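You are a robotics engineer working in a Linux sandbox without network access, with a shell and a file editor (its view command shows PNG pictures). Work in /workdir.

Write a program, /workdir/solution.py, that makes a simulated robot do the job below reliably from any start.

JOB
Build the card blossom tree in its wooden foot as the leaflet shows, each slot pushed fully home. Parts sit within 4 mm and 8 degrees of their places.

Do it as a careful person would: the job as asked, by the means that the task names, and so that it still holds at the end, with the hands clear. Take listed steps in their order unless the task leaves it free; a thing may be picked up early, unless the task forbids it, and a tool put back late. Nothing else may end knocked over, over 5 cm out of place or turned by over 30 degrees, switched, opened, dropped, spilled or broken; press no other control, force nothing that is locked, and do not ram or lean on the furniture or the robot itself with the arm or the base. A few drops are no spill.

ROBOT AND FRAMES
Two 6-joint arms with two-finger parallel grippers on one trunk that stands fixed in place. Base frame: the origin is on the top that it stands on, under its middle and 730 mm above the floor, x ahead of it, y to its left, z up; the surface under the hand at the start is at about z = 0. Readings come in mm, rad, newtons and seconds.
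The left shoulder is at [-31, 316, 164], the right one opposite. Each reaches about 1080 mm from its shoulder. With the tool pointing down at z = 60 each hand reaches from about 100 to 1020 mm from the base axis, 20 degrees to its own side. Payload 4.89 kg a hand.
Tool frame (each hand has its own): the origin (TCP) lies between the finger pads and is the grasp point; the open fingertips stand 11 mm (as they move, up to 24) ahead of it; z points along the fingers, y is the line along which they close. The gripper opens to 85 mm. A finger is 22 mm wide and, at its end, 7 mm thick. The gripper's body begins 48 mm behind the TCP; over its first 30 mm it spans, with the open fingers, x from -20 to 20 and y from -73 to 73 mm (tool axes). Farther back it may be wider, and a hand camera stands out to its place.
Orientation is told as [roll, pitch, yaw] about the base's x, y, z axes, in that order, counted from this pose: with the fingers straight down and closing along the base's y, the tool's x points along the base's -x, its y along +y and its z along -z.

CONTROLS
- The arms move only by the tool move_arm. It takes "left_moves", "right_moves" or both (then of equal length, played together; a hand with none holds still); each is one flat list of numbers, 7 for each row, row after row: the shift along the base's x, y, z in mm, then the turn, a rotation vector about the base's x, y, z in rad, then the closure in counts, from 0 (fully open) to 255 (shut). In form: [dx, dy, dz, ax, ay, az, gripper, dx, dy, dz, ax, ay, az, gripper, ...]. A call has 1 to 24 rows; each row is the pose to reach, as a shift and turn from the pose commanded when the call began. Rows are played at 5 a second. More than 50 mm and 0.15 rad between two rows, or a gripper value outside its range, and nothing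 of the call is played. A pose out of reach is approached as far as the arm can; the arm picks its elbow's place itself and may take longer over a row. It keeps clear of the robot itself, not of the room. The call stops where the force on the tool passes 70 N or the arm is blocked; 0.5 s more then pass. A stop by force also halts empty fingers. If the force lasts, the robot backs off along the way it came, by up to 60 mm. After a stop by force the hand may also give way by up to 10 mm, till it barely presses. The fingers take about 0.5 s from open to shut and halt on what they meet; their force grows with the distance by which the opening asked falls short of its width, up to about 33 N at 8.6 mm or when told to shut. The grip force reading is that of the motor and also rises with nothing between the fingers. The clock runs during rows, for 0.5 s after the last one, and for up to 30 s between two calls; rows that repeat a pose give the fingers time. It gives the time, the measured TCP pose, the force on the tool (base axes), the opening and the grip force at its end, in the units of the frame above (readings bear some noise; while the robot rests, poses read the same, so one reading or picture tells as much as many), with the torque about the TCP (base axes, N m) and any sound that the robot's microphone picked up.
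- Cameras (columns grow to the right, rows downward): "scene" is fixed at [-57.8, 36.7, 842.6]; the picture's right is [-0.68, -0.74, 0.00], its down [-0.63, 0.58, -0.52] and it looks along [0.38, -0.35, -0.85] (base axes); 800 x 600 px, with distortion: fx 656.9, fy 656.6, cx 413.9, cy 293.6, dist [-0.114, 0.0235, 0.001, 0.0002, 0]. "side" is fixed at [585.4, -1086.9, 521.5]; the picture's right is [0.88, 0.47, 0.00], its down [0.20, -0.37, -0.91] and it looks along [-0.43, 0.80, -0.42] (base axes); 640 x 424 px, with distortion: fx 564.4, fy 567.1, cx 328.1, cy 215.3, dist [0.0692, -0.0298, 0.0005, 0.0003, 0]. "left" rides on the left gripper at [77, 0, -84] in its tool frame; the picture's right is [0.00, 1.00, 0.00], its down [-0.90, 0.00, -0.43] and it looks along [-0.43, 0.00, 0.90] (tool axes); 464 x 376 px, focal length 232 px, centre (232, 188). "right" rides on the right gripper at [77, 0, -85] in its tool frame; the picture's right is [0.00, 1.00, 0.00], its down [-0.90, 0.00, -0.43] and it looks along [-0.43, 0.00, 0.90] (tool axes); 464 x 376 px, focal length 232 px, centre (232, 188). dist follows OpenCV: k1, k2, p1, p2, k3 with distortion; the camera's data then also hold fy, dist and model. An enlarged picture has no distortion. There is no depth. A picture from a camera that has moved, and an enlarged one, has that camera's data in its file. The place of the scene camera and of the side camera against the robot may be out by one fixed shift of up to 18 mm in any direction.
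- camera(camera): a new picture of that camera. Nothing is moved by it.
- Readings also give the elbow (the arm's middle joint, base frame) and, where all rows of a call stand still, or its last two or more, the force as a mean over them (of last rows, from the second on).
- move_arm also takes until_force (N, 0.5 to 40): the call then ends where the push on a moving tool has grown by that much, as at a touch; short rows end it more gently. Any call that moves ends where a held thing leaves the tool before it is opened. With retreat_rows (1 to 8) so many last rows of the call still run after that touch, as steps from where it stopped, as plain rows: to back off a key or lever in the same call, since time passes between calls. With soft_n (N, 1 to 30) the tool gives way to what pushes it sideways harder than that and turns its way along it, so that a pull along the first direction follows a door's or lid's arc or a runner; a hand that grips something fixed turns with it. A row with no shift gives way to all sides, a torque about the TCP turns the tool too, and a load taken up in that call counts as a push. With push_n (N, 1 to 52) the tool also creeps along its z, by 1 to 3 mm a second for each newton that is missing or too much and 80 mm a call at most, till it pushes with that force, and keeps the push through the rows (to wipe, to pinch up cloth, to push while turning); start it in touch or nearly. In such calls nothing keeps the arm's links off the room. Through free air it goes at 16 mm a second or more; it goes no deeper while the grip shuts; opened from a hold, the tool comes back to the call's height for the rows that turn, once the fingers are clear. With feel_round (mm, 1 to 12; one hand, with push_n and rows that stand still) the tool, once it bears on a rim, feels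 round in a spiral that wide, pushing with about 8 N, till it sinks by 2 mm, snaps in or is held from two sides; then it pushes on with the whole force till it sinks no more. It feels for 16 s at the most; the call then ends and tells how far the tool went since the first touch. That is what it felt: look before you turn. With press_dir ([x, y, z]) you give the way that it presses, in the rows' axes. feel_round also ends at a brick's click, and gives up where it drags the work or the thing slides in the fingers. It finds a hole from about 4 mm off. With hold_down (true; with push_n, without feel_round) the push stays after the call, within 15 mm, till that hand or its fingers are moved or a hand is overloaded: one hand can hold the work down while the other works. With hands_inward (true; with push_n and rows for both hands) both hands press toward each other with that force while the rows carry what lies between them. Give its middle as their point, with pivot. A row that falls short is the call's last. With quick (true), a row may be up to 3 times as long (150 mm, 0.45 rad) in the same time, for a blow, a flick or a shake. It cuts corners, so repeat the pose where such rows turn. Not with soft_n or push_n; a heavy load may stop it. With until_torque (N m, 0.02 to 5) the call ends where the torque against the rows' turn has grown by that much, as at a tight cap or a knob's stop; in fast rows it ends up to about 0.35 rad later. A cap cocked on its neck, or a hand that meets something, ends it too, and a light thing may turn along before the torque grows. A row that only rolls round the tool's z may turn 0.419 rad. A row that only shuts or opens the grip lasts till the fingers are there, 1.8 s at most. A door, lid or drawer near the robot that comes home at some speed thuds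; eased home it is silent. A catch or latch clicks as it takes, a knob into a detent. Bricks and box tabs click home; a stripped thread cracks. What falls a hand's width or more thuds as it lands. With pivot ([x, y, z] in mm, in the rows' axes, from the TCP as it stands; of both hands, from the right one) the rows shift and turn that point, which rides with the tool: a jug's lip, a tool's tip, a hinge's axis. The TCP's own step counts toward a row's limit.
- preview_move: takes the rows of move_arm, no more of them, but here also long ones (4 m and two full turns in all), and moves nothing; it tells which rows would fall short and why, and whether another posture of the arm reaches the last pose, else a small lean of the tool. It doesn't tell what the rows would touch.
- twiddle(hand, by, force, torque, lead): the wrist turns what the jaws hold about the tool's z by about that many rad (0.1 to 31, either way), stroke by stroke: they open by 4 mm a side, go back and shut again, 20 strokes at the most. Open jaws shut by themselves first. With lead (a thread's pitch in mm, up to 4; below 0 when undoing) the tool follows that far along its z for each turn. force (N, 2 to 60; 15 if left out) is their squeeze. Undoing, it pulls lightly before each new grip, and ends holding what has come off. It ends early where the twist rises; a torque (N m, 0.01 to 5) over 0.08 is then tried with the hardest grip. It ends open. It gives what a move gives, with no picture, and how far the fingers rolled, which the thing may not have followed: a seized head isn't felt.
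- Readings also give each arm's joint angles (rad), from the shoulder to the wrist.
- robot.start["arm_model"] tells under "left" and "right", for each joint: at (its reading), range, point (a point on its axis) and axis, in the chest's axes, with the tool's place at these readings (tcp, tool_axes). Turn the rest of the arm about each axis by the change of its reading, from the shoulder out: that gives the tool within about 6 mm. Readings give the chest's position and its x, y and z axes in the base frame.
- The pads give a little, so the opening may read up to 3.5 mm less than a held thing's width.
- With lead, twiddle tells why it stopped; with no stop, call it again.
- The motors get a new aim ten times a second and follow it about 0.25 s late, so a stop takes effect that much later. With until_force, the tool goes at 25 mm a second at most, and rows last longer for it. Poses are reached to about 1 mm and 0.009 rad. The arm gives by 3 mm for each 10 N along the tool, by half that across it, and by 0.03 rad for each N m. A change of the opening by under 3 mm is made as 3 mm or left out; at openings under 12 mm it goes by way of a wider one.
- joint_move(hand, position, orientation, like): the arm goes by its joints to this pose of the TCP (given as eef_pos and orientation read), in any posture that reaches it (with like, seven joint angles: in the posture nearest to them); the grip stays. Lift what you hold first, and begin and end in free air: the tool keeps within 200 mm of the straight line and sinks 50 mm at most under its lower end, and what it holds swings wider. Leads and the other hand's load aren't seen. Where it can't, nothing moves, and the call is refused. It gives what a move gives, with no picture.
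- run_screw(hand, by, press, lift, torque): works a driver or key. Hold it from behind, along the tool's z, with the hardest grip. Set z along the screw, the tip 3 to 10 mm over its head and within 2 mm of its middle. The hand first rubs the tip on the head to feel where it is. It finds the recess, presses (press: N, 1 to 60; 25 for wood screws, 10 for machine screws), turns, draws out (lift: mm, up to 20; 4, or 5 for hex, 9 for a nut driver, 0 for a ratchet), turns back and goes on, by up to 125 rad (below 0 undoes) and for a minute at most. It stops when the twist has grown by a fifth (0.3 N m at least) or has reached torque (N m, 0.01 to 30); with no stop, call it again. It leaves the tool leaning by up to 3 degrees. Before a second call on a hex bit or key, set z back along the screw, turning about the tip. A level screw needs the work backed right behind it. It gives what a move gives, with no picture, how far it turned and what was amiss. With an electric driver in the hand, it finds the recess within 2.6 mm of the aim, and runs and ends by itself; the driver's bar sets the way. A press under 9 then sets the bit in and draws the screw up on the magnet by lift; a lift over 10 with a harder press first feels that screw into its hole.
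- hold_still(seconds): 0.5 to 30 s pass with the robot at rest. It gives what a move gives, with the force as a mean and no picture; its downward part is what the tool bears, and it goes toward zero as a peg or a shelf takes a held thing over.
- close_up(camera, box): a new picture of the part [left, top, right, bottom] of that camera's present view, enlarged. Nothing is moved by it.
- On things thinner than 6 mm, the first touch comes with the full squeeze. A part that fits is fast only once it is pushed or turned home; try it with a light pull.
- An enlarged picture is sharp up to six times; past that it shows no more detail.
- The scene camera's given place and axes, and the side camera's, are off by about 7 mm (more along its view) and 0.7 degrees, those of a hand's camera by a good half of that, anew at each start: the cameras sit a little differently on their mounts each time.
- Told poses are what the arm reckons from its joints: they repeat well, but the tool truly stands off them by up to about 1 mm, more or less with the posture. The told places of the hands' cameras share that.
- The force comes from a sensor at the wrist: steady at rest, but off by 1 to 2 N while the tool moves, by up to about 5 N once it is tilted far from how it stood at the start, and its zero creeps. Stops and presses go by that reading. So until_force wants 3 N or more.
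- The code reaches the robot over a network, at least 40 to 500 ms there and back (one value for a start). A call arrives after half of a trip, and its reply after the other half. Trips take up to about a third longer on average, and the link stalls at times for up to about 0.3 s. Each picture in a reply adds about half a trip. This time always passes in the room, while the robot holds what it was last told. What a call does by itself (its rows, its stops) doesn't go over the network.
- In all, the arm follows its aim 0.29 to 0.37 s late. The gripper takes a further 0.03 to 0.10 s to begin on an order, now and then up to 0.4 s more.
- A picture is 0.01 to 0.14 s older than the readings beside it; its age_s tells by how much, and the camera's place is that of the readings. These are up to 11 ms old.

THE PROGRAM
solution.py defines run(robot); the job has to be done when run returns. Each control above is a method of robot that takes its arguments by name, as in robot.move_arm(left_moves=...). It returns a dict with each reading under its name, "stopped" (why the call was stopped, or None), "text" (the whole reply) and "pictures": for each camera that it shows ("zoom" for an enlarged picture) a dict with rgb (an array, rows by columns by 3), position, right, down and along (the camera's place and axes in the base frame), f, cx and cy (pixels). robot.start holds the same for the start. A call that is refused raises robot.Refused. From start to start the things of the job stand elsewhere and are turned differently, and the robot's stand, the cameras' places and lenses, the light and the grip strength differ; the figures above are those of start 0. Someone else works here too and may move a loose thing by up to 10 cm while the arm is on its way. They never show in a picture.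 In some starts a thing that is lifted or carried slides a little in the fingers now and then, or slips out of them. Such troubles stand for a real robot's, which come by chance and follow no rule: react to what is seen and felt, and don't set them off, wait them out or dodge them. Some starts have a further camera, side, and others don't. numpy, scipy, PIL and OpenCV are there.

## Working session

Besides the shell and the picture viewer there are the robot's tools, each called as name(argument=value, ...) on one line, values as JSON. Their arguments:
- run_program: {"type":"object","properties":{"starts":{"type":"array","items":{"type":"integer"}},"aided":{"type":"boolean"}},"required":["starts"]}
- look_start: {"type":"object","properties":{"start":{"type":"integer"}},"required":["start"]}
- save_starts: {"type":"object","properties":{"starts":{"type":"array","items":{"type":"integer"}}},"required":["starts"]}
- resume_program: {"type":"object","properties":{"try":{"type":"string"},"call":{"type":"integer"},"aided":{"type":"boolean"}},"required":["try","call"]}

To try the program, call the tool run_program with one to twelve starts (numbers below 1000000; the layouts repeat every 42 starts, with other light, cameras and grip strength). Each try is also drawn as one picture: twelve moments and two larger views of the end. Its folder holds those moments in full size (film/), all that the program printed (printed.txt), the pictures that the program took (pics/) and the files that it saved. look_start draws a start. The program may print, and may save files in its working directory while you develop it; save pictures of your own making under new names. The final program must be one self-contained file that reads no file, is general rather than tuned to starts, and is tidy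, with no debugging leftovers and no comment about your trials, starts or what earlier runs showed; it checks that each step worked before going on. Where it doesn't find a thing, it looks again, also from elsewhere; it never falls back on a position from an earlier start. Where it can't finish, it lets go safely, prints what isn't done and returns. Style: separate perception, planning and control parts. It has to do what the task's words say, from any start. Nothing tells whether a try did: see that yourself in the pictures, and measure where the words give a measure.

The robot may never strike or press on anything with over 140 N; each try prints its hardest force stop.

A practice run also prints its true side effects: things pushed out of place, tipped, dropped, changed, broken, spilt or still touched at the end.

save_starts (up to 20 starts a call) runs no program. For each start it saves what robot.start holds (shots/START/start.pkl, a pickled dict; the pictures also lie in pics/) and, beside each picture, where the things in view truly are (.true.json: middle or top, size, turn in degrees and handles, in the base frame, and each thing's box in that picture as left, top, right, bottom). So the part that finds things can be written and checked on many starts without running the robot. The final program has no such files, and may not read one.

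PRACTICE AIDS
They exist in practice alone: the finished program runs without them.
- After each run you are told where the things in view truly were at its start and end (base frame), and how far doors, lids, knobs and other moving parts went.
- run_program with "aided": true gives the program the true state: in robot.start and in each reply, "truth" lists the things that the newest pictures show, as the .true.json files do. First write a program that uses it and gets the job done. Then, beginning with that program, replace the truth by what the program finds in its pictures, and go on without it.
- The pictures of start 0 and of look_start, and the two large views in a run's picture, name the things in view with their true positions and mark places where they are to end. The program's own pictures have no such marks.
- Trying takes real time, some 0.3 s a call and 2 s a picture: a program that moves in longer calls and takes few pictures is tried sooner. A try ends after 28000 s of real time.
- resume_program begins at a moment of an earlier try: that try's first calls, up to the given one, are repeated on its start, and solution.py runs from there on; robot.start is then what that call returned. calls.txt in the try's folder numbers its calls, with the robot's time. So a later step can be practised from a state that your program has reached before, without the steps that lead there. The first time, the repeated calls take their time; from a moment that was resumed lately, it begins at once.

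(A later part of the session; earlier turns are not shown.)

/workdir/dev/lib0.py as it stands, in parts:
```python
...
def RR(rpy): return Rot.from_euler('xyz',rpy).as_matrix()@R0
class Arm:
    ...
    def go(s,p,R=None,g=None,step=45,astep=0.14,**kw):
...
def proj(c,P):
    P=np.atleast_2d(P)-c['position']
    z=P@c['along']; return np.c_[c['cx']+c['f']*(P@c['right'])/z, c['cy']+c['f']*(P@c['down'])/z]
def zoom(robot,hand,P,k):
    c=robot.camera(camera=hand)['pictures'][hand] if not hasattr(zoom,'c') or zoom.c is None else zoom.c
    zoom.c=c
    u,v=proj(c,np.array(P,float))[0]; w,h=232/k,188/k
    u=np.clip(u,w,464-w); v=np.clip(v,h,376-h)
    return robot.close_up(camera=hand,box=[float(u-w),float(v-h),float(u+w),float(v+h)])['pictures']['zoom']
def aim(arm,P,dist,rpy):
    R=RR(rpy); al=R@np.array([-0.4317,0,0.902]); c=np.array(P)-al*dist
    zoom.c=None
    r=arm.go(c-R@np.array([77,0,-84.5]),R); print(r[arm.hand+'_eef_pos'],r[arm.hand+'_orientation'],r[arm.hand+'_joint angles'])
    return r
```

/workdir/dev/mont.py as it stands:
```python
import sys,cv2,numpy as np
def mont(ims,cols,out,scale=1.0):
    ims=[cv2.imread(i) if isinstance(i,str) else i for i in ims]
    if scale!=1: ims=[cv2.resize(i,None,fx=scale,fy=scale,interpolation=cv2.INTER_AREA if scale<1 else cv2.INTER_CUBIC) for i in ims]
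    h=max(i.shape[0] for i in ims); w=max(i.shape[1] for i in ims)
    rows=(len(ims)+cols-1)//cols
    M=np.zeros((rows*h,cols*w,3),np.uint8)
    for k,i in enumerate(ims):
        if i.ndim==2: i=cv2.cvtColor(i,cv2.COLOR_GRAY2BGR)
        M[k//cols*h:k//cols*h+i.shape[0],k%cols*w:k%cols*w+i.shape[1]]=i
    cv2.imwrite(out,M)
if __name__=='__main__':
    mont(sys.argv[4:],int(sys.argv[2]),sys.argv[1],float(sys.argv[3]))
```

View /tmp/m.png

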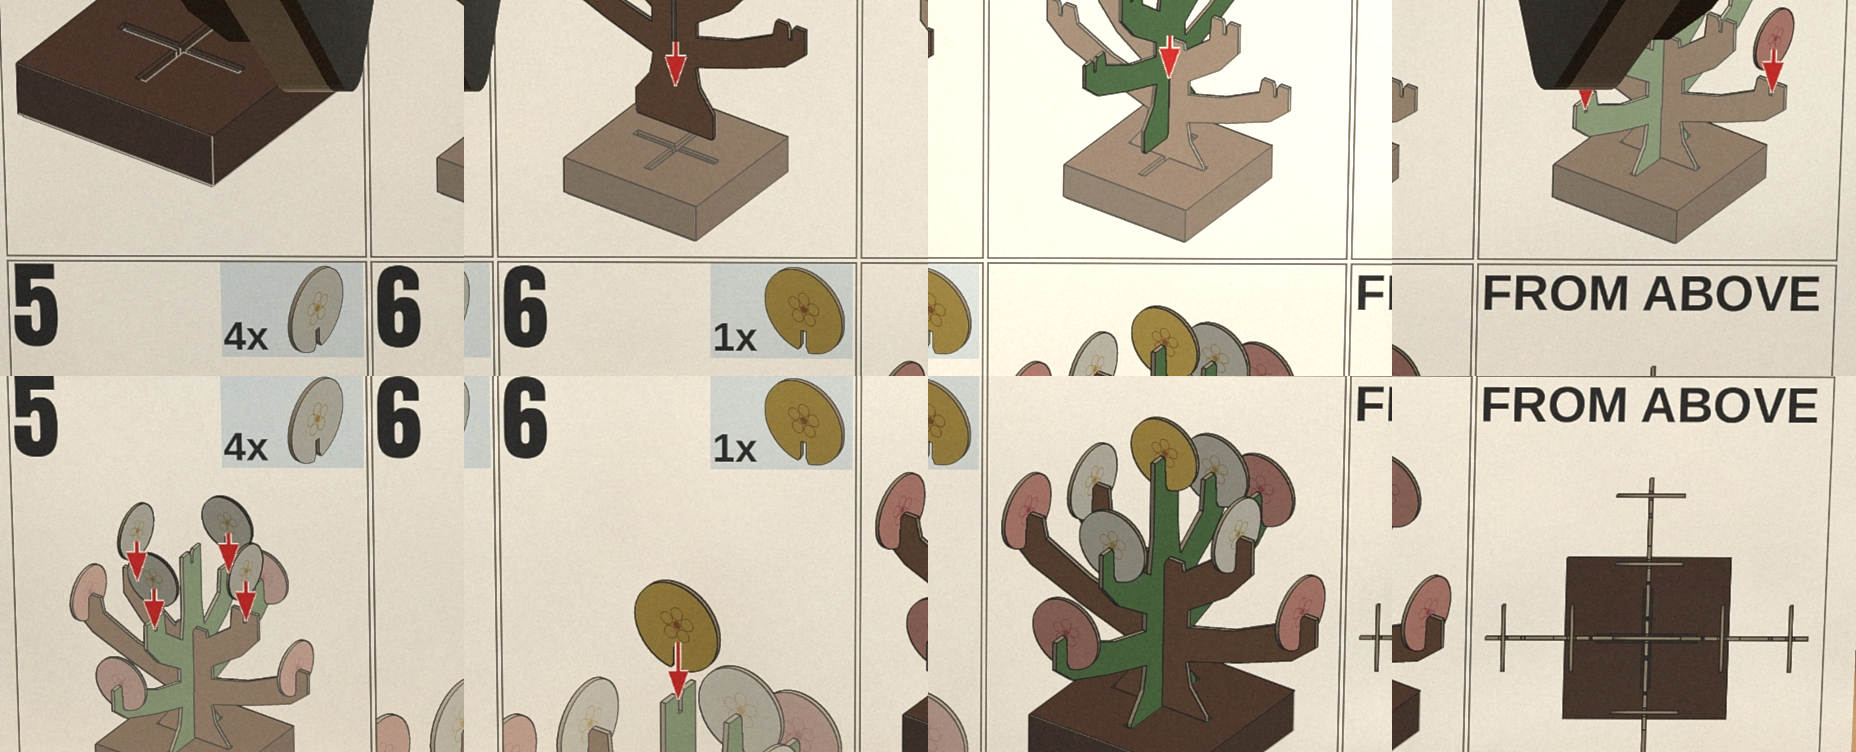

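View /tmp/m2.png

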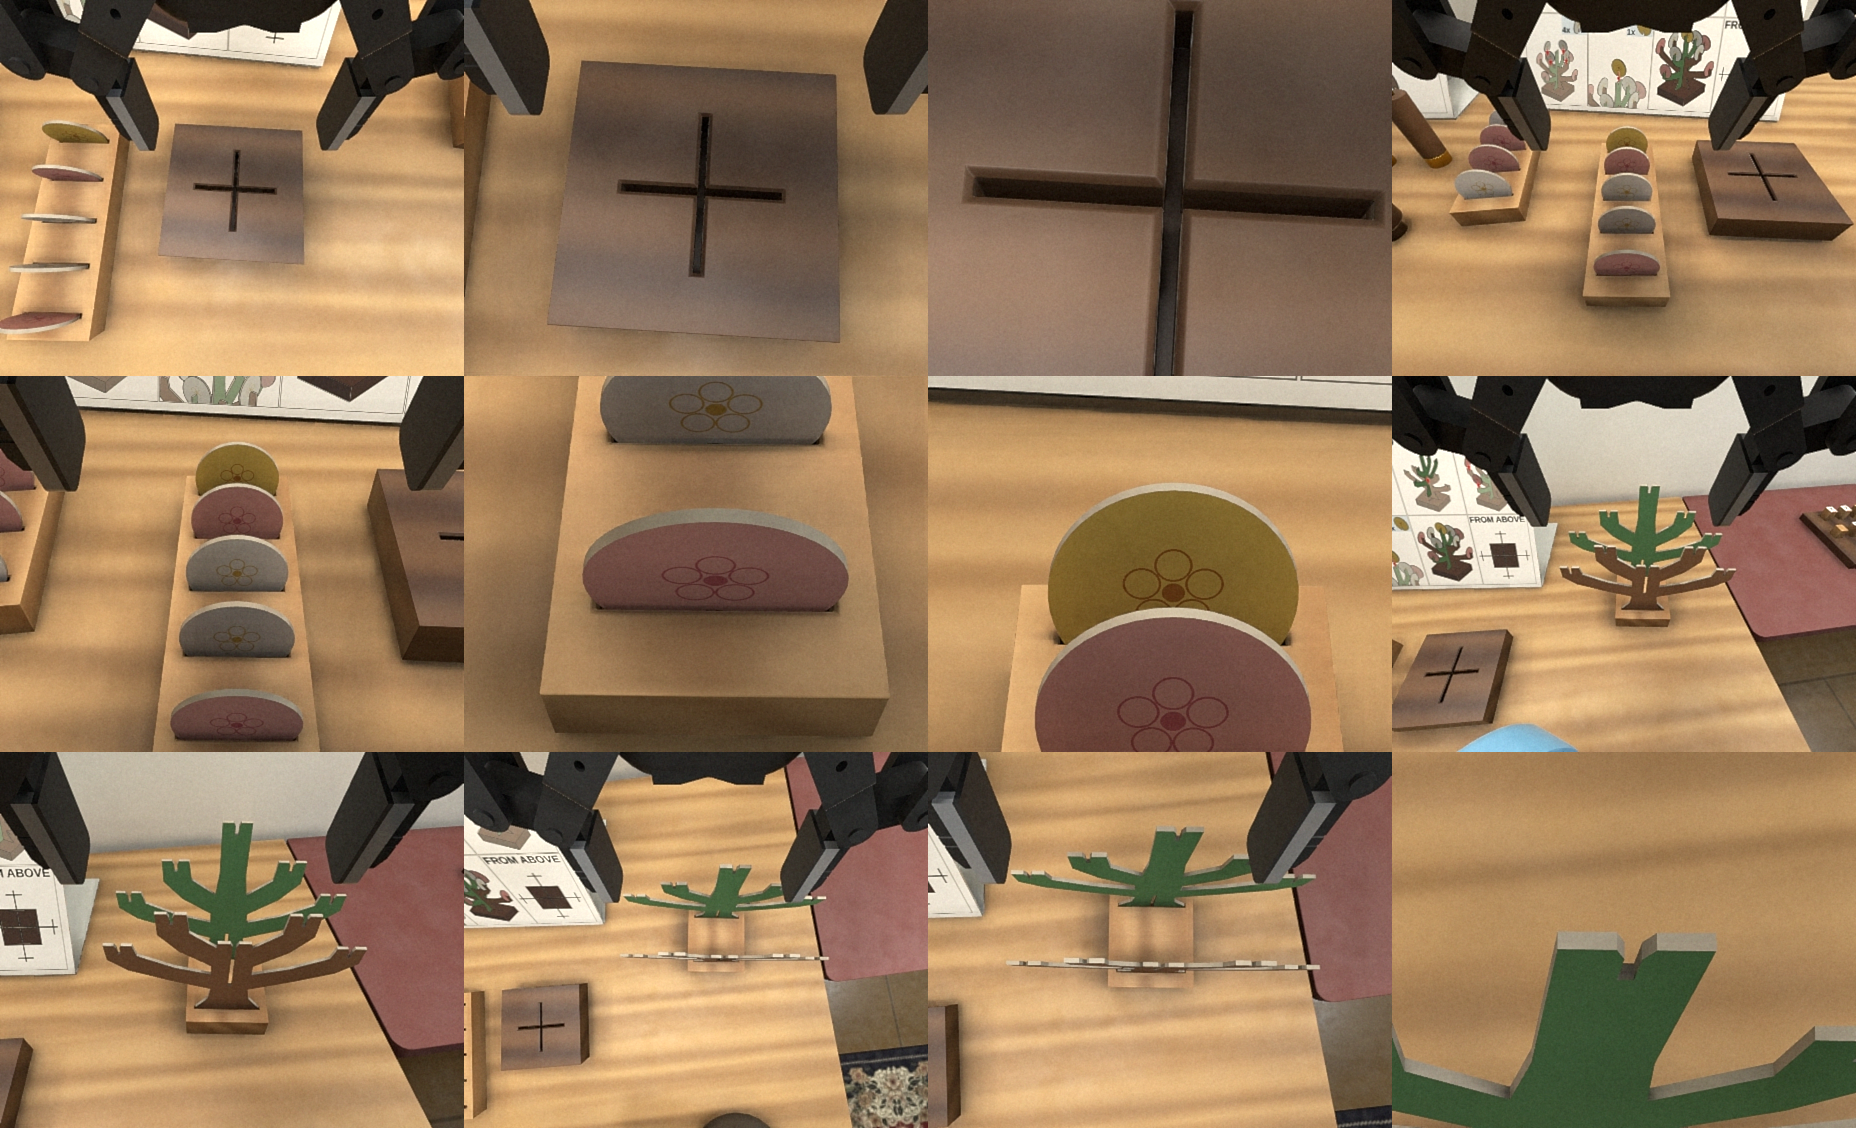

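```bash
cd /workdir; cat >> dev/lib0.py <<'E'
def show(tag,arm,r=None):
    r=r or arm.last; h=arm.hand
    print(tag,r['clock'],r[h+'_eef_pos'],r[h+'_orientation'],'F',r[h+'_contact_force'],'T',r[h+'_ft_torque'],'w',r[h+'_width'],r[h+'_grip_force'],r['stopped'] or '', [l for l in r['text'].split('\n') if 'sound' in l or 'heard' in l])
def tile(robot,hand,c,pts,k):
    for P in pts: zoom(robot,hand,P,k)
E
cat dev/lib0.py > solution.py; cat >> solution.py <<'E'
def run(robot):
    R=Arm(robot,'right'); L=Arm(robot,'left')
    L.go([450,300,400])
    R.go([450,-260,380])
    Rg=RR([0,0,np.radians(-99)])
    R.go([450,-441,300],Rg,g=180); show('pre',R)
    R.go([450,-441,197]); show('at',R)
    robot.camera(camera='right'); robot.close_up(camera='side',box=[200,50,400,200])
    R.go(R.p,g=255); show('grip',R)
    R.go(R.p+[0,0,10],step=3); show('lift',R)
    R.go(R.p+[0,0,30],step=10); show('lift',R)
    R.go(R.p+[0,0,220]); show('lift',R)
    R.go([380,-250,457],RR([0,0,0])); show('show',R)
    print(R.last['text'])
    robot.camera(camera='right')
    # left camera looks along -y
    Rl=RR([0,-(np.pi/2-0.4464),-np.pi/2])
    aim(L,[380,-250,372],330,[0,-(np.pi/2-0.4464),-np.pi/2])
    zoom(robot,'left',[380,-250,372],2)
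    for z in (310,400):
      for x in (320,440): zoom(robot,'left',[x,-250,z],4.2)
    zoom(robot,'left',[380,-250,290],6); zoom(robot,'left',[380,-250,350],6)
    zoom(robot,'left',[380,-250,500],2.5)
    R.go([380,-250,457],RR([0,0,-np.pi/2])); zoom(robot,'left',[380,-250,500],2.5)
E
```

```text
(no output)
```

run_program(starts=[11])

```text
start 11: the program ran to its end; ended at 24 s after 24 calls; force stops 0; side effects: trunk tall is still touched; picture: runs/007_start11/film.png
truly, at the start (base frame, mm): tree foot middle [315.0, -150.0, 16.0], turned -93.0 degrees; short trunk card middle [380.0, -431.0, 93.0], turned -99.0 degrees; tall trunk card middle [450.0, -441.0, 113.0], turned -99.0 degrees; blossom disc middle [212.0, -2.0, 35.0], turned -91.0 degrees; blossom disc middle [250.0, -3.0, 35.0], turned -91.0 degrees; blossom disc middle [288.0, -4.0, 35.0], turned -91.0 degrees; blossom disc middle [326.0, -5.0, 35.0], turned -91.0 degrees; blossom disc middle [364.0, -5.0, 35.0], turned -91.0 degrees; blossom disc middle [293.0, 137.0, 35.0], turned -84.0 degrees; blossom disc middle [331.0, 141.0, 35.0], turned -84.0 degrees; blossom disc middle [369.0, 144.0, 35.0], turned -84.0 degrees; blossom disc middle [407.0, 148.0, 35.0], turned -84.0 degrees; leaflet middle [584.0, -52.0, 133.0], turned -96.0 degrees; trunk stand middle [413.0, -436.0, 15.0], turned -99.0 degrees; middle post middle [375.0, 243.0, 72.0], turned 90.0 degrees; leaflet middle [574.0, 483.0, 133.0], turned -90.0 degrees
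truly, at the end (base frame, mm): tree foot middle [315.0, -150.0, 16.0], turned -93.0 degrees; short trunk card middle [379.0, -430.0, 93.0], turned -99.0 degrees; tall trunk card middle [381.0, -250.0, 367.0], turned -90.0 degrees; blossom disc middle [212.0, -2.0, 35.0], turned -91.0 degrees; blossom disc middle [250.0, -3.0, 35.0], turned -91.0 degrees; blossom disc middle [288.0, -4.0, 35.0], turned -91.0 degrees; blossom disc middle [326.0, -5.0, 35.0], turned -91.0 degrees; blossom disc middle [364.0, -5.0, 35.0], turned -91.0 degrees; blossom disc middle [293.0, 137.0, 35.0], turned -84.0 degrees; blossom disc middle [331.0, 141.0, 35.0], turned -84.0 degrees; blossom disc middle [369.0, 144.0, 35.0], turned -84.0 degrees; blossom disc middle [407.0, 148.0, 35.0], turned -84.0 degrees; leaflet middle [584.0, -52.0, 133.0], turned -96.0 degrees; blossom rack middle [288.0, -4.0, 12.0], turned -91.0 degrees; blossom rack middle [350.0, 143.0, 12.0], turned -84.0 degrees; middle post middle [375.0, 243.0, 72.0], turned 90.0 degrees
pre 6.2 [449.6, -441.0, 300.1] [0.0, -0.002, -1.728] F [-0.2, 0.3, 0.3] T [-0.05, -0.02, 0.01] w 24.7 0.1  []
at 7.4 [450.3, -441.1, 197.4] [-0.003, 0.0, -1.726] F [0.1, -0.1, 0.3] T [0.0, 0.02, 0.02] w 24.7 0.0  []
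grip 8.7 [449.9, -441.0, 197.5] [-0.003, 0.0, -1.726] F [-0.5, -0.1, 0.7] T [0.05, 0.05, 0.02] w 2.7 38.6  []
lift 10.1 [450.0, -441.0, 207.1] [-0.002, 0.0, -1.726] F [0.0, 0.0, -0.1] T [-0.01, 0.02, -0.01] w 2.7 38.2  []
lift 11.4 [449.8, -440.9, 237.1] [-0.002, 0.0, -1.726] F [0.0, -0.2, -0.5] T [0.03, -0.01, 0.0] w 2.7 38.5  []
lift 13.1 [450.4, -440.9, 457.3] [-0.002, 0.0, -1.726] F [-0.1, -0.4, -0.4] T [0.05, -0.02, -0.01] w 2.7 38.3  []
show 16.3 [380.4, -250.3, 457.0] [0.004, 0.0, 0.004] F [-0.3, -0.3, 0.1] T [0.05, -0.05, -0.01] w 2.7 38.5  []
clock: 16.3
left_eef_pos: [450.1, 300.1, 400.2]
left_orientation: [-0.002, 0.0, 0.003]
left_contact_force: [-0.2, -0.7, 0.1]
left_ft_torque: [0.12, -0.06, 0.01]
left_width: 85.1
left_grip_force: 0.1
left_joint angles: [-0.037, -0.241, 0.0, 1.644, 1.403, 1.569, -0.033]
left_elbow: [-41.0, 408.9, 577.1]
right_eef_pos: [380.4, -250.3, 457.0]
right_orientation: [0.004, 0.0, 0.004]
right_contact_force: [-0.3, -0.3, 0.1]
right_ft_torque: [0.05, -0.05, -0.01]
right_width: 2.7
right_grip_force: 38.5
right_joint angles: [0.106, -0.318, 0.0, 1.546, 1.229, 1.567, 0.103]
right_elbow: [-73.0, -426.9, 567.8]
right joints allow a turn about the tool's z of: [2.793, -3.142]
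chest position: [-0.0, -0.0, 163.9]
chest axes: [[1.0, 0.0, 0.0], [0.0, 1.0, 0.0], [0.0, 0.0, 1.0]]
[378.6, -28.9, 404.7] [0.011, -1.119, -1.578] [0.281, -0.215, 0.0, 2.094, 2.407, 0.529, -0.983]
```

```bash
cd /workdir; python3 - <<'E'
import sys; sys.path.insert(0,'dev')
from mont import *
import glob
f=sorted(glob.glob('runs/007_start11/pics/*.png'))[4:]
ims=[cv2.resize(cv2.convertScaleAbs(cv2.imread(x)[::-1,::-1],alpha=1.3),(464,376)) for x in f]
print([x[-12:] for x in f])
mont([ims[k] for k in (0,2,3,4,9,10,11,12)],4,'/tmp/m.png',1.0)
E
```

```text
['06_right.png', '007_zoom.png', '14_right.png', '017_left.png', '018_zoom.png', '019_zoom.png', '020_zoom.png', '021_zoom.png', '022_zoom.png', '023_zoom.png', '024_zoom.png', '025_zoom.png', '027_zoom.png']
```

View /tmp/m.png

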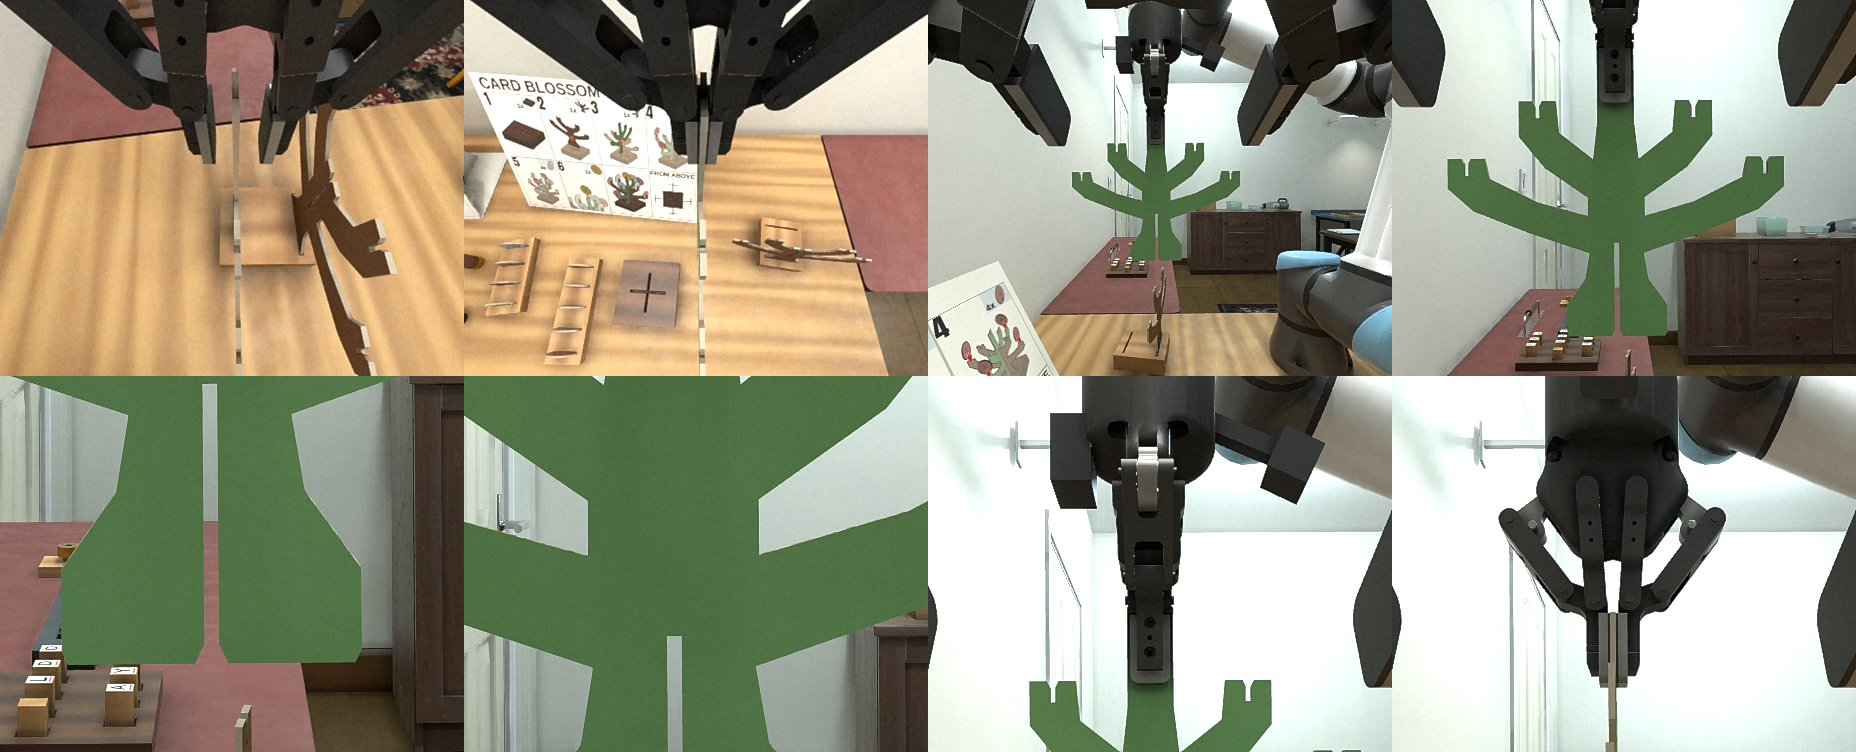

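```bash
cd /workdir; cat dev/lib0.py > solution.py; cat >> solution.py <<'E'
def run(robot):
    R=Arm(robot,'right'); L=Arm(robot,'left')
    L.go([450,300,400])
    R.go([450,-260,380])
    Rg=RR([0,0,np.radians(-99)])
    R.go([380,-431,300],Rg,g=200); show('pre',R)
    R.go([380,-431,140]); show('at',R)
    robot.camera(camera='right')
    R.go(R.p,g=255); show('grip',R)
    R.go(R.p+[0,0,10],step=3); show('lift',R)
    R.go(R.p+[0,0,30],step=10); show('lift',R)
    R.go(R.p+[0,0,220]); show('lift',R)
    R.go([380,-250,400],RR([0,0,0])); show('show',R)
    robot.camera(camera='right')
    aim(L,[380,-250,372],330,[0,-(np.pi/2-0.4464),-np.pi/2])
    zoom(robot,'left',[380,-250,372],2)
    for z in (310,400):
      for x in (320,440): zoom(robot,'left',[x,-250,z],4.2)
    zoom(robot,'left',[380,-250,290],6); zoom(robot,'left',[380,-250,350],6)
    L.go([364,-5,300],RR([0,0,np.radians(-91)]),g=190)
    L.go([364,-5,60]); show('at',L); robot.camera(camera='left')
    L.go(L.p,g=255); show('grip',L)
    L.go(L.p+[0,0,10],step=3); show('lift',L)
    L.go(L.p+[0,0,100]); show('lift',L)
    robot.camera(camera='left'); robot.close_up(camera='left',box=[232-58,110,232+58,204])
    L.go([330,100,200],RR([0,0,0])); show('lift',L)
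    c=robot.camera(camera='side')['pictures']['side']; u,v=proj(c,[330,100,180])[0]
    robot.close_up(camera='side',box=[u-53,v-35,u+53,v+35])
E
```

```text
(no output)
```

run_program(starts=[11])

```text
start 11: the program ran to its end; ended at 32 s after 31 calls; force stops 0; side effects: trunk low is still touched; blossom yellow is still touched; picture: runs/008_start11/film.png
truly, at the start (base frame, mm): tree foot middle [315.0, -150.0, 16.0], turned -93.0 degrees; short trunk card middle [380.0, -431.0, 93.0], turned -99.0 degrees; tall trunk card middle [450.0, -441.0, 113.0], turned -99.0 degrees; blossom disc middle [212.0, -2.0, 35.0], turned -91.0 degrees; blossom disc middle [250.0, -3.0, 35.0], turned -91.0 degrees; blossom disc middle [288.0, -4.0, 35.0], turned -91.0 degrees; blossom disc middle [326.0, -5.0, 35.0], turned -91.0 degrees; blossom disc middle [364.0, -5.0, 35.0], turned -91.0 degrees; blossom disc middle [293.0, 137.0, 35.0], turned -84.0 degrees; blossom disc middle [331.0, 141.0, 35.0], turned -84.0 degrees; blossom disc middle [369.0, 144.0, 35.0], turned -84.0 degrees; blossom disc middle [407.0, 148.0, 35.0], turned -84.0 degrees; leaflet middle [584.0, -52.0, 133.0], turned -96.0 degrees; trunk stand middle [413.0, -436.0, 15.0], turned -99.0 degrees; middle post middle [375.0, 243.0, 72.0], turned 90.0 degrees; leaflet middle [574.0, 483.0, 133.0], turned -90.0 degrees
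truly, at the end (base frame, mm): tree foot middle [315.0, -150.0, 16.0], turned -93.0 degrees; short trunk card middle [379.0, -250.0, 352.0], turned 0.0 degrees; tall trunk card middle [449.0, -441.0, 113.0], turned -99.0 degrees; blossom disc middle [211.0, -3.0, 35.0], turned -91.0 degrees; blossom disc middle [249.0, -3.0, 35.0], turned -91.0 degrees; blossom disc middle [287.0, -4.0, 35.0], turned -91.0 degrees; blossom disc middle [325.0, -5.0, 35.0], turned -91.0 degrees; blossom disc middle [329.0, 100.0, 175.0], turned 0.0 degrees; blossom disc middle [293.0, 137.0, 35.0], turned -84.0 degrees; blossom disc middle [331.0, 141.0, 35.0], turned -84.0 degrees; blossom disc middle [369.0, 144.0, 35.0], turned -84.0 degrees; blossom disc middle [407.0, 148.0, 35.0], turned -84.0 degrees; blossom rack middle [350.0, 143.0, 12.0], turned -84.0 degrees; middle post middle [375.0, 243.0, 72.0], turned 90.0 degrees; blossom rack middle [287.0, -4.0, 12.0], turned -91.0 degrees; caddy knob middle [265.0, 233.0, 19.0], turned 90.0 degrees
pre 6.2 [380.2, -431.1, 300.0] [0.0, -0.002, -1.73] F [-0.1, 0.0, 0.4] T [-0.02, -0.01, 0.01] w 18.6 0.1  []
at 7.6 [379.7, -431.0, 140.4] [-0.002, -0.003, -1.728] F [-0.3, 0.1, 0.3] T [-0.02, -0.03, -0.01] w 18.6 0.0  []
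grip 8.8 [379.6, -431.0, 140.5] [-0.002, -0.003, -1.726] F [-1.1, 0.5, 0.6] T [-0.03, -0.02, 0.01] w 2.7 38.1  []
lift 10.2 [380.1, -430.7, 149.7] [-0.002, -0.003, -1.728] F [0.1, 0.5, -0.3] T [-0.05, 0.04, -0.01] w 2.7 37.7  []
lift 11.5 [380.0, -430.7, 180.5] [0.0, -0.003, -1.728] F [0.2, -0.1, -0.1] T [0.0, 0.04, -0.01] w 2.7 38.1  []
lift 13.1 [379.6, -430.3, 399.9] [-0.002, -0.003, -1.728] F [0.3, 0.0, -0.6] T [-0.01, 0.04, 0.0] w 2.7 37.9  []
show 16.4 [380.1, -249.7, 399.9] [-0.003, -0.003, 0.0] F [-0.4, -0.2, 0.4] T [0.04, -0.06, 0.0] w 2.7 38.1  []
[379.0, -29.2, 405.2] [-0.003, -1.121, -1.565] [0.281, -0.213, 0.0, 2.091, 2.398, 0.527, -0.983]
at 25.1 [363.8, -5.3, 60.1] [0.004, 0.002, -1.587] F [-0.5, 0.0, 1.3] T [0.01, -0.06, 0.02] w 22.0 0.2  []
grip 26.2 [363.9, -5.3, 60.4] [0.006, 0.002, -1.589] F [-0.1, 0.3, 1.3] T [-0.01, -0.1, 0.02] w 2.3 37.2  []
lift 27.7 [364.1, -5.2, 70.0] [0.006, 0.002, -1.589] F [-0.3, 0.3, -0.7] T [-0.04, -0.07, -0.01] w 2.3 37.9  []
lift 28.9 [364.0, -5.4, 170.3] [0.0, 0.0, -1.587] F [0.1, 0.0, 0.4] T [0.0, 0.0, -0.02] w 2.3 37.5  []
lift 32.2 [329.9, 100.3, 200.1] [0.0, -0.002, -0.002] F [0.1, -0.5, 0.7] T [0.08, 0.01, 0.01] w 2.3 37.3  []
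```

```bash
cd /workdir; cat > dev/util.py <<'E'
import json,cv2,numpy as np,glob
def load(path):
    c=json.load(open(path[:-4]+'.json'))
    for k in('position','right','down','along','dist'):
        if k in c: c[k]=np.array(c[k],float)
    c['rgb']=cv2.imread(path)[:,:,::-1].copy(); return c
def pics(run): return sorted(glob.glob(f'/workdir/runs/{run}*/pics/*.png'))
def proj(c,P):
    P=np.asarray(P,float)-c['position']
    z=P@c['along']; return np.stack([c['cx']+c['f']*(P@c['right'])/z, c['cy']+c['f']*(P@c['down'])/z],-1)
def rect(c,o,ex,ey,xr,yr,res):
    x=np.arange(xr[0],xr[1],res); y=np.arange(yr[1],yr[0],-res)
    P=np.array(o,float)+x[None,:,None]*np.array(ex)+y[:,None,None]*np.array(ey)
    uv=(proj(c,P)-0.5).astype(np.float32)
    return cv2.remap(c['rgb'],uv[...,0],uv[...,1],cv2.INTER_CUBIC)
E
python3 - <<'E'
import sys; sys.path.insert(0,'dev')
from mont import *
from util import *
f=pics('008')[4:]
print([x[-12:] for x in f])
ims=[cv2.resize(cv2.convertScaleAbs(cv2.imread(x)[::-1,::-1],alpha=1.3),(464,376)) for x in f]
ims[-1]=ims[-1][::-1,::-1]
mont([ims[k] for k in (0,1,3,9,10,11,12,14)],4,'/tmp/m.png',1.0)
E
```

```text
['06_right.png', '13_right.png', '016_left.png', '017_zoom.png', '018_zoom.png', '019_zoom.png', '020_zoom.png', '021_zoom.png', '022_zoom.png', '023_zoom.png', '027_left.png', '031_left.png', '032_zoom.png', '035_side.png', '036_zoom.png']
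```

View /tmp/m.png

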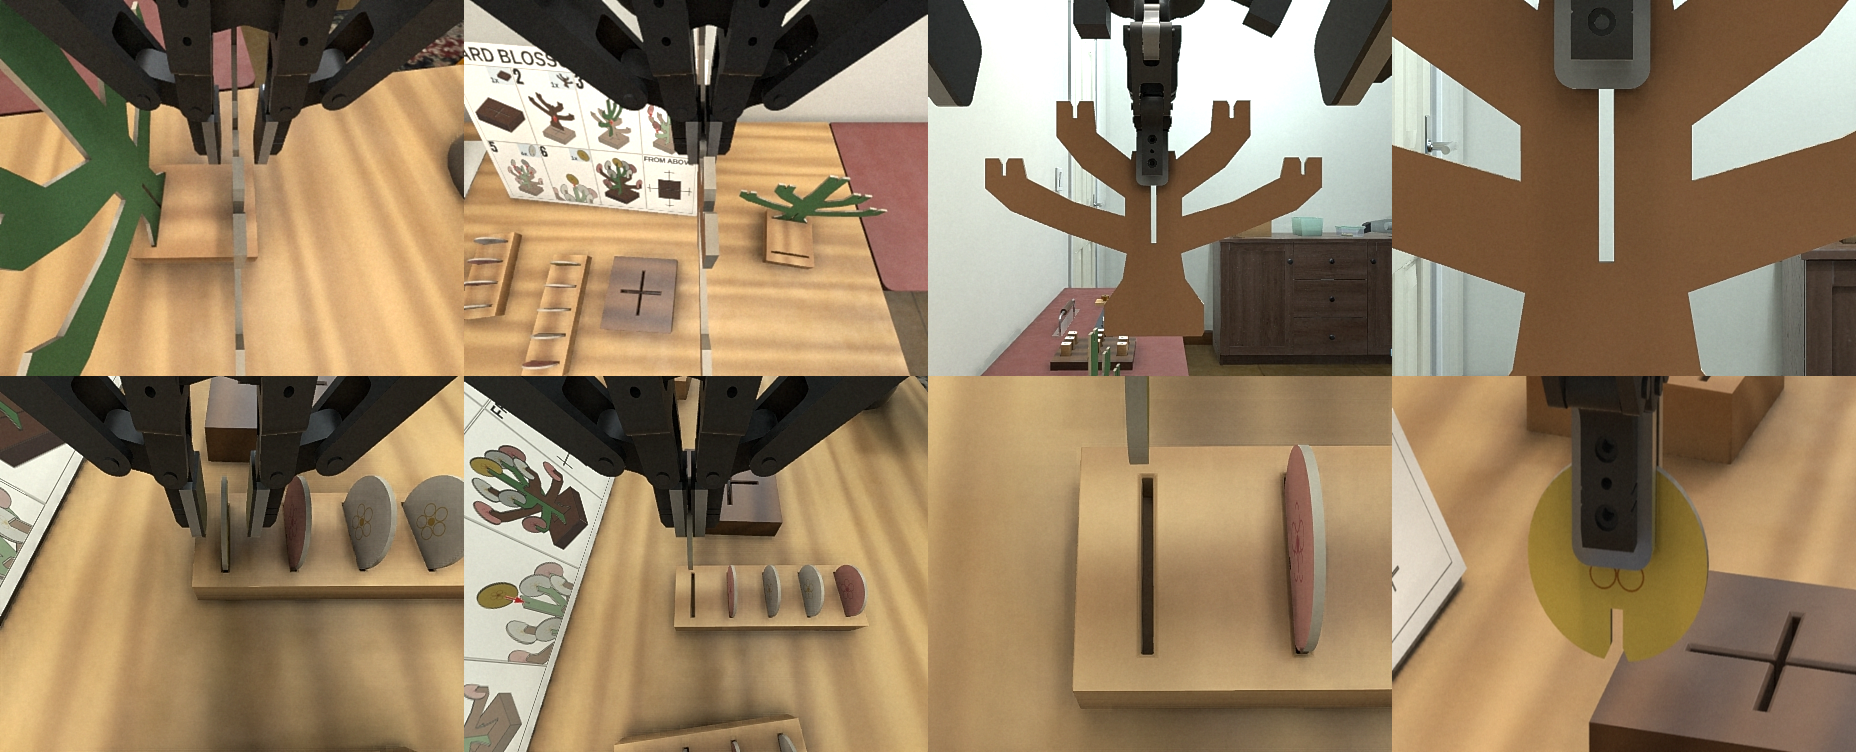

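```bash
cd /workdir; cat > dev/outline.py <<'E'
import sys; sys.path.insert(0,'dev')
from mont import *
from util import *
outs=[]
for run,ids,kind in (('008',(17,18,19,20,21,22,23),'b'),('007',(18,19,20,21,22,23,24),'g')):
    res=0.1
    acc=None
    for f in pics(run):
        if int(f.split('/')[-1][:3]) not in ids: continue
        c=load(f)
        im=rect(c,[380,-248.5,270],[1,0,0],[0,0,1],(-130,130),(-10,220),res)
        c2=dict(c); c2['rgb']=np.full_like(c['rgb'],255); c2['rgb'][:4]=0;c2['rgb'][-4:]=0;c2['rgb'][:,:4]=0;c2['rgb'][:,-4:]=0
        m=rect(c2,[380,-248.5,270],[1,0,0],[0,0,1],(-130,130),(-10,220),res)[...,0]>250
        if acc is None: acc=im
        else: acc[m]=im[m]
    a=cv2.GaussianBlur(acc,(0,0),1.5).astype(float)
    ref=np.median(a[1900:2000,1380:1420].reshape(-1,3),0); 
    ch=a/a.sum(2,keepdims=True).clip(1)
    m=(np.abs(a-ref).max(2)<45)&(np.abs(ch-ref/ref.sum()).max(2)<0.075)
    m=cv2.morphologyEx(m.astype(np.uint8),cv2.MORPH_OPEN,np.ones((7,7)))
    cs,_=cv2.findContours(m,cv2.RETR_EXTERNAL,cv2.CHAIN_APPROX_NONE)
    cn=max(cs,key=cv2.contourArea); p=cv2.approxPolyDP(cn,5,True)[:,0]
    print(kind,[(round(float(-130+u*res),1),round(float(220-v*res),1)) for u,v in p])
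    o=acc[:,:,::-1].copy(); cv2.polylines(o,[p],True,(0,0,255),2); outs.append(o)
mont(outs,2,'/tmp/m.png',0.35)
E
python3 dev/outline.py
```

```text
b [(-114.2, 123.9), (-114.5, 103.1), (-96.4, 86.8), (-79.1, 79.8), (-78.5, 78.1), (-78.6, 67.8), (-71.6, 67.4), (-70.7, 66.4), (-45.7, 66.5), (-44.3, 65.9), (-44.6, 65.2), (-53.5, 65.6), (-53.8, 64.2), (-43.1, 63.9), (-41.0, 64.9), (-14.8, 55.8), (-17.8, 37.5), (-31.2, 19.1), (-31.3, 1.5), (-32.1, -0.3), (-31.1, -0.7), (-30.0, -3.0), (0.3, -3.3), (0.5, -3.9), (6.3, -3.2), (21.7, -4.0), (21.5, -8.4), (22.6, -9.9), (30.6, -9.9), (30.6, -9.2), (23.9, -9.2), (23.7, -7.1), (29.2, -7.1), (29.5, -5.3), (23.1, -5.2), (22.7, -3.5), (28.7, -3.2), (30.1, -4.3), (33.9, -3.3), (38.0, -3.4), (39.4, -1.1), (39.6, -5.9), (40.5, -5.2), (40.8, -6.1), (39.9, -8.5), (41.5, -9.9), (41.7, -5.8), (43.8, -5.2), (44.0, -3.5), (41.4, -3.3), (40.9, -1.8), (43.9, -1.3), (44.0, 0.0), (40.2, 0.3), (39.5, 1.7), (40.6, 4.4), (39.5, 7.9), (40.1, 17.7), (40.9, 16.6), (42.5, 16.2), (41.4, 15.9), (47.1, 3.6), (47.8, 0.1), (49.0, 0.0), (51.0, -2.0), (50.9, -4.5), (55.6, -5.7), (57.1, -5.4), (58.1, -7.3), (59.0, -7.5), (59.3, -1.6), (58.4, 0.1), (64.1, 0.4), (64.8, -0.2), (65.1, -1.6), (61.4, -1.8), (61.3, -2.7), (66.6, -3.3), (67.7, -5.0), (62.4, -5.5), (60.4, -4.9), (60.2, -9.9), (61.5, -9.9), (61.8, -8.9), (62.3, -9.9), (105.8, -9.9), (101.3, -5.0), (99.6, -4.1), (99.7, -3.2), (87.8, 8.5), (82.9, 14.4), (79.4, 16.5), (78.6, 18.6), (77.1, 18.9), (74.9, 22.4), (73.8, 22.1), (73.7, 23.2), (72.3, 23.6), (72.9, 24.1), (72.5, 25.2), (71.1, 25.0), (70.8, 26.6), (69.5, 27.8), (66.4, 27.2), (66.9, 29.6), (67.0, 28.4), (67.7, 28.3), (67.4, 30.4), (46.2, 30.7), (46.7, 29.5), (42.3, 28.7), (42.3, 27.8), (43.9, 26.2), (46.7, 26.5), (47.3, 25.7), (43.9, 24.5), (41.3, 25.3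), (41.3, 23.7), (46.0, 22.5), (46.4, 20.5), (39.1, 20.0), (38.6, 20.8), (39.5, 20.9), (39.5, 21.6), (38.3, 21.7), (26.4, 37.7), (23.9, 55.7), (64.4, 69.1), (105.1, 85.2), (123.8, 101.5), (123.8, 122.5), (114.2, 122.4), (112.1, 118.7), (112.1, 111.0), (110.1, 110.4), (109.2, 110.9), (109.2, 119.0), (107.6, 122.4), (98.0, 122.6), (94.2, 108.3), (60.1, 91.5), (24.7, 82.2), (24.9, 95.2), (55.2, 116.2), (73.2, 138.1), (73.2, 163.1), (64.1, 163.3), (62.0, 159.4), (61.9, 151.8), (61.3, 151.1), (59.1, 151.1), (58.8, 159.6), (57.2, 162.9), (47.6, 163.2), (45.0, 140.8), (24.2, 124.0), (21.3, 122.3), (20.3, 123.5), (18.7, 123.0), (18.9, 119.9), (17.6, 120.0), (18.4, 119.2), (17.6, 118.8), (17.6, 113.4), (16.3, 105.4), (14.3, 103.3), (11.1, 102.1), (11.1, 101.5), (12.1, 101.5), (11.4, 100.5), (9.6, 101.2), (8.7, 100.1), (7.1, 100.3), (6.6, 98.2), (6.4, 63.2), (5.8, 62.7), (2.5, 63.3), (2.7, 98.4), (1.5, 101.4), (-3.2, 102.8), (-6.0, 108.0), (-5.7, 109.5), (-7.2, 112.4), (-8.0, 119.3), (-7.4, 123.6), (-9.3, 124.2), (-9.4, 126.2), (-10.0, 126.2), (-11.3, 122.5), (-14.2, 124.0), (-35.6, 141.7), (-37.9, 163.8), (-47.0, 163.8), (-48.8, 160.4), (-48.8, 152.6), (-49.5, 151.8), (-51.5, 151.8), (-52.1, 152.3), (-52.1, 160.0), (-53.9, 163.7), (-63.2, 163.9), (-63.6, 139.3), (-45.4, 116.6), (-15.5, 95.4), (-15.6, 82.3), (-51.0, 92.3), (-84.7, 109.3), (-88.4, 123.7), (-98.0, 123.7), (-99.7, 120.4), (-99.8, 112.2), (-101.7, 111.7), (-103.0, 112.3), (-102.8, 120.5), (-104.5, 123.7)]
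g [(-113.0, 124.2), (-113.3, 103.5), (-95.4, 87.1), (-53.3, 69.6), (-14.0, 55.9), (-17.1, 37.9), (-30.4, 19.7), (-30.6, 0.1), (-28.8, -2.8), (1.1, -2.5), (3.1, 1.5), (3.5, 63.0), (6.9, 63.2), (6.8, 2.3), (8.2, -1.3), (9.6, -3.0), (39.1, -3.2), (40.6, 1.6), (40.5, 19.3), (27.5, 37.4), (24.7, 55.7), (64.2, 68.9), (105.8, 85.3), (124.9, 101.8), (124.9, 122.8), (115.3, 122.8), (113.2, 119.1), (112.9, 111.6), (112.4, 110.7), (110.5, 110.7), (110.2, 119.5), (108.7, 122.6), (99.0, 122.9), (96.0, 109.8), (94.8, 108.3), (61.1, 91.7), (25.9, 82.2), (25.7, 95.2), (56.3, 116.6), (74.3, 138.5), (74.3, 163.3), (64.7, 163.5), (62.8, 159.6), (62.7, 151.8), (60.0, 151.4), (59.7, 160.1), (58.1, 163.3), (48.4, 163.5), (46.0, 141.3), (21.9, 122.6), (18.7, 148.9), (18.9, 167.0), (18.3, 172.3), (17.4, 172.3), (16.9, 165.6), (15.4, 163.4), (13.3, 162.5), (13.6, 161.3), (6.5, 160.4), (-1.5, 161.4), (-5.2, 166.6), (-5.7, 182.0), (-6.3, 182.0), (-6.8, 178.9), (-7.0, 149.2), (-10.5, 122.7), (-34.4, 141.9), (-36.6, 164.2), (-46.3, 163.8), (-47.8, 160.7), (-48.3, 152.0), (-50.7, 152.3), (-50.7, 160.2), (-52.8, 164.1), (-62.3, 164.1), (-62.4, 139.1), (-44.6, 116.7), (-14.7, 95.5), (-14.9, 82.3), (-50.1, 92.5), (-81.0, 108.4), (-84.0, 110.9), (-87.1, 124.2), (-96.8, 124.1), (-98.5, 120.6), (-98.8, 112.2), (-101.6, 112.6), (-101.4, 120.8), (-103.4, 124.3)]
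```

View /tmp/m.png

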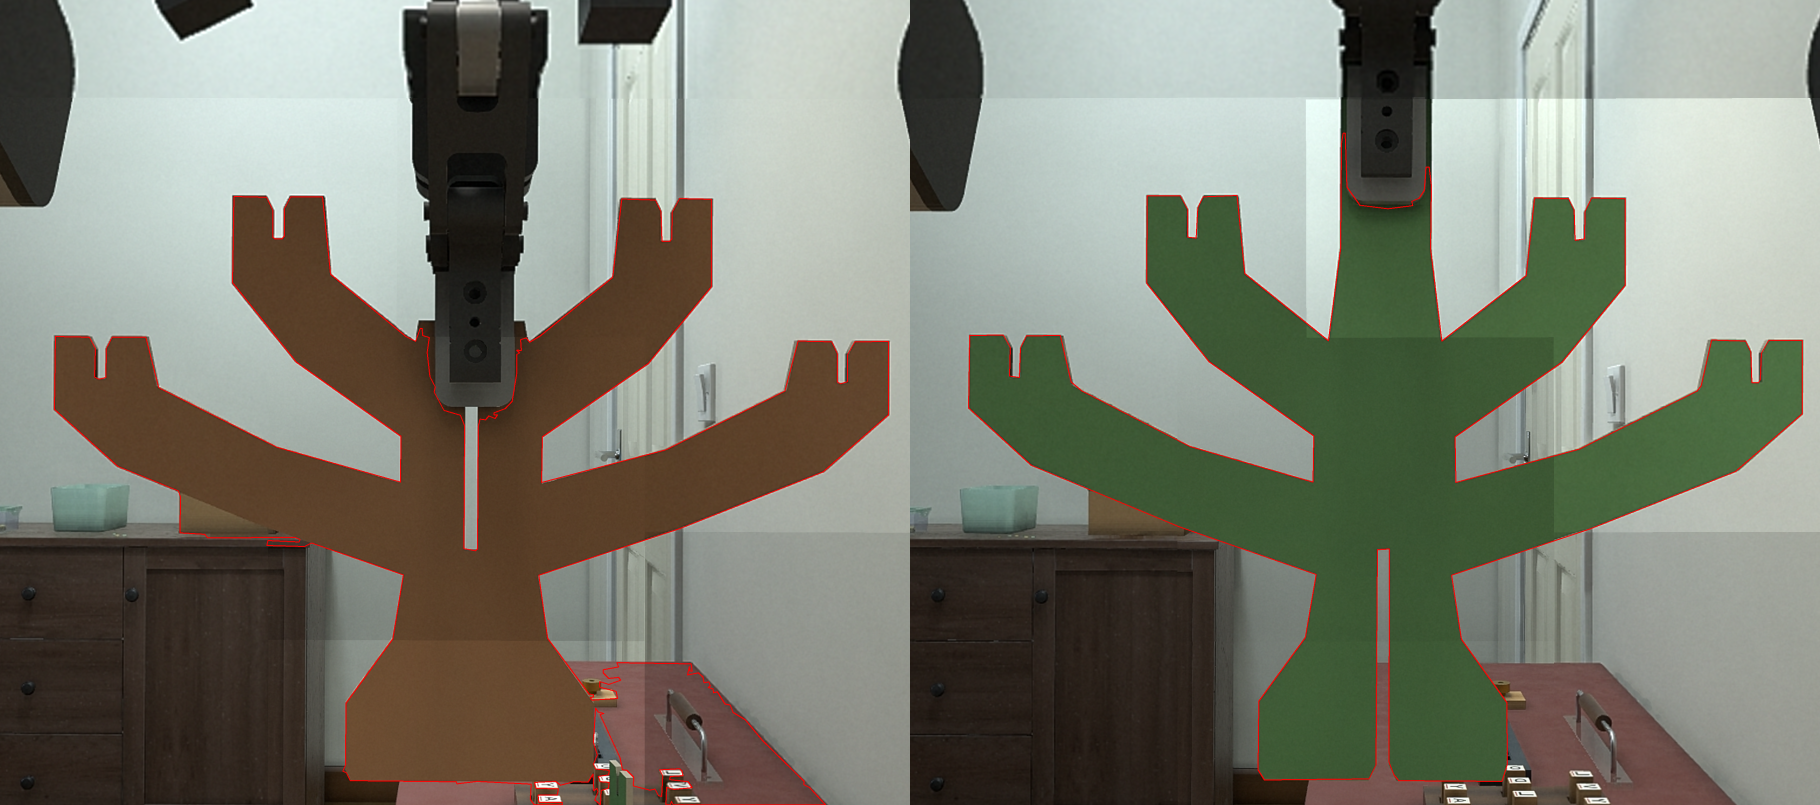

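```bash
cd /workdir; cat dev/lib0.py > solution.py; cat >> solution.py <<'E'
def steps(A,zs,tag,lim=25):
    for z in zs:
        A.go([A.p[0],A.p[1],z],step=3); show(tag+' %.1f'%z,A)
        if A.last[A.hand+'_contact_force'][2]>lim or A.last['stopped']: break
def run(robot):
    R=Arm(robot,'right'); L=Arm(robot,'left')
    L.go([450,300,400])
    R.go([450,-260,380])
    Rg=RR([0,0,np.radians(-99)])
    R.go([380,-431,300],Rg,g=205)
    R.go([380,-431,140]); R.go(R.p,g=255); show('grip',R)
    R.go(R.p+[0,0,30],step=10); R.go(R.p+[0,0,220])
    R.go([315,-150,390],RR([0,0,np.radians(-93)])); R.go([315,-150,170])
    steps(R,[162,159,156,152,148,145,143,141,140,139,138,137,136,135],'short',20)
    R.go(R.p,g=200); R.go([315,-150,380])
    R.go([450,-441,380],Rg); R.go([450,-441,203]); R.go(R.p,g=255)
    R.go(R.p+[0,0,30],step=10); R.go([450,-441,420])
    R.go([315,-150,420],RR([0,0,np.radians(-3)])); R.go([315,-150,340])
    steps(R,[333,328,322,300,270,264,260,240,226,222,218,212,208,206,204,203,202,201,200,199,198],'tall',20)
    R.go(R.p,g=200); R.go([315,-150,380])
    aim(L,[315,-150,130],330,[0,-0.9,-np.pi/2+0.7]); zoom(robot,'left',[315,-150,110],1.8)
    R.go([326,-5,380],RR([0,0,np.radians(-91)]))
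    R.go([326,-5,64]); R.go(R.p,g=255); show('grip',R); R.go(R.p+[0,0,20],step=10); R.go([326,-5,300])
    a=np.radians(-93); P=np.array([315+105*np.cos(a),-150+105*np.sin(a)])
    R.go([*P,300],RR([0,0,np.radians(-3)])); R.go([*P,194]); zoom(robot,'left',[*P,150],5)
    steps(R,[188,184,180,176,172,170,168,167,166,165,164,163,162,161,160],'disc',15)
    zoom(robot,'left',[*P,150],5); zoom(robot,'left',[315,-150,110],1.8)
    R.go(R.p,g=200); R.go([*P,300]);zoom(robot,'left',[*P,150],5)
E
```

```text
(no output)
```

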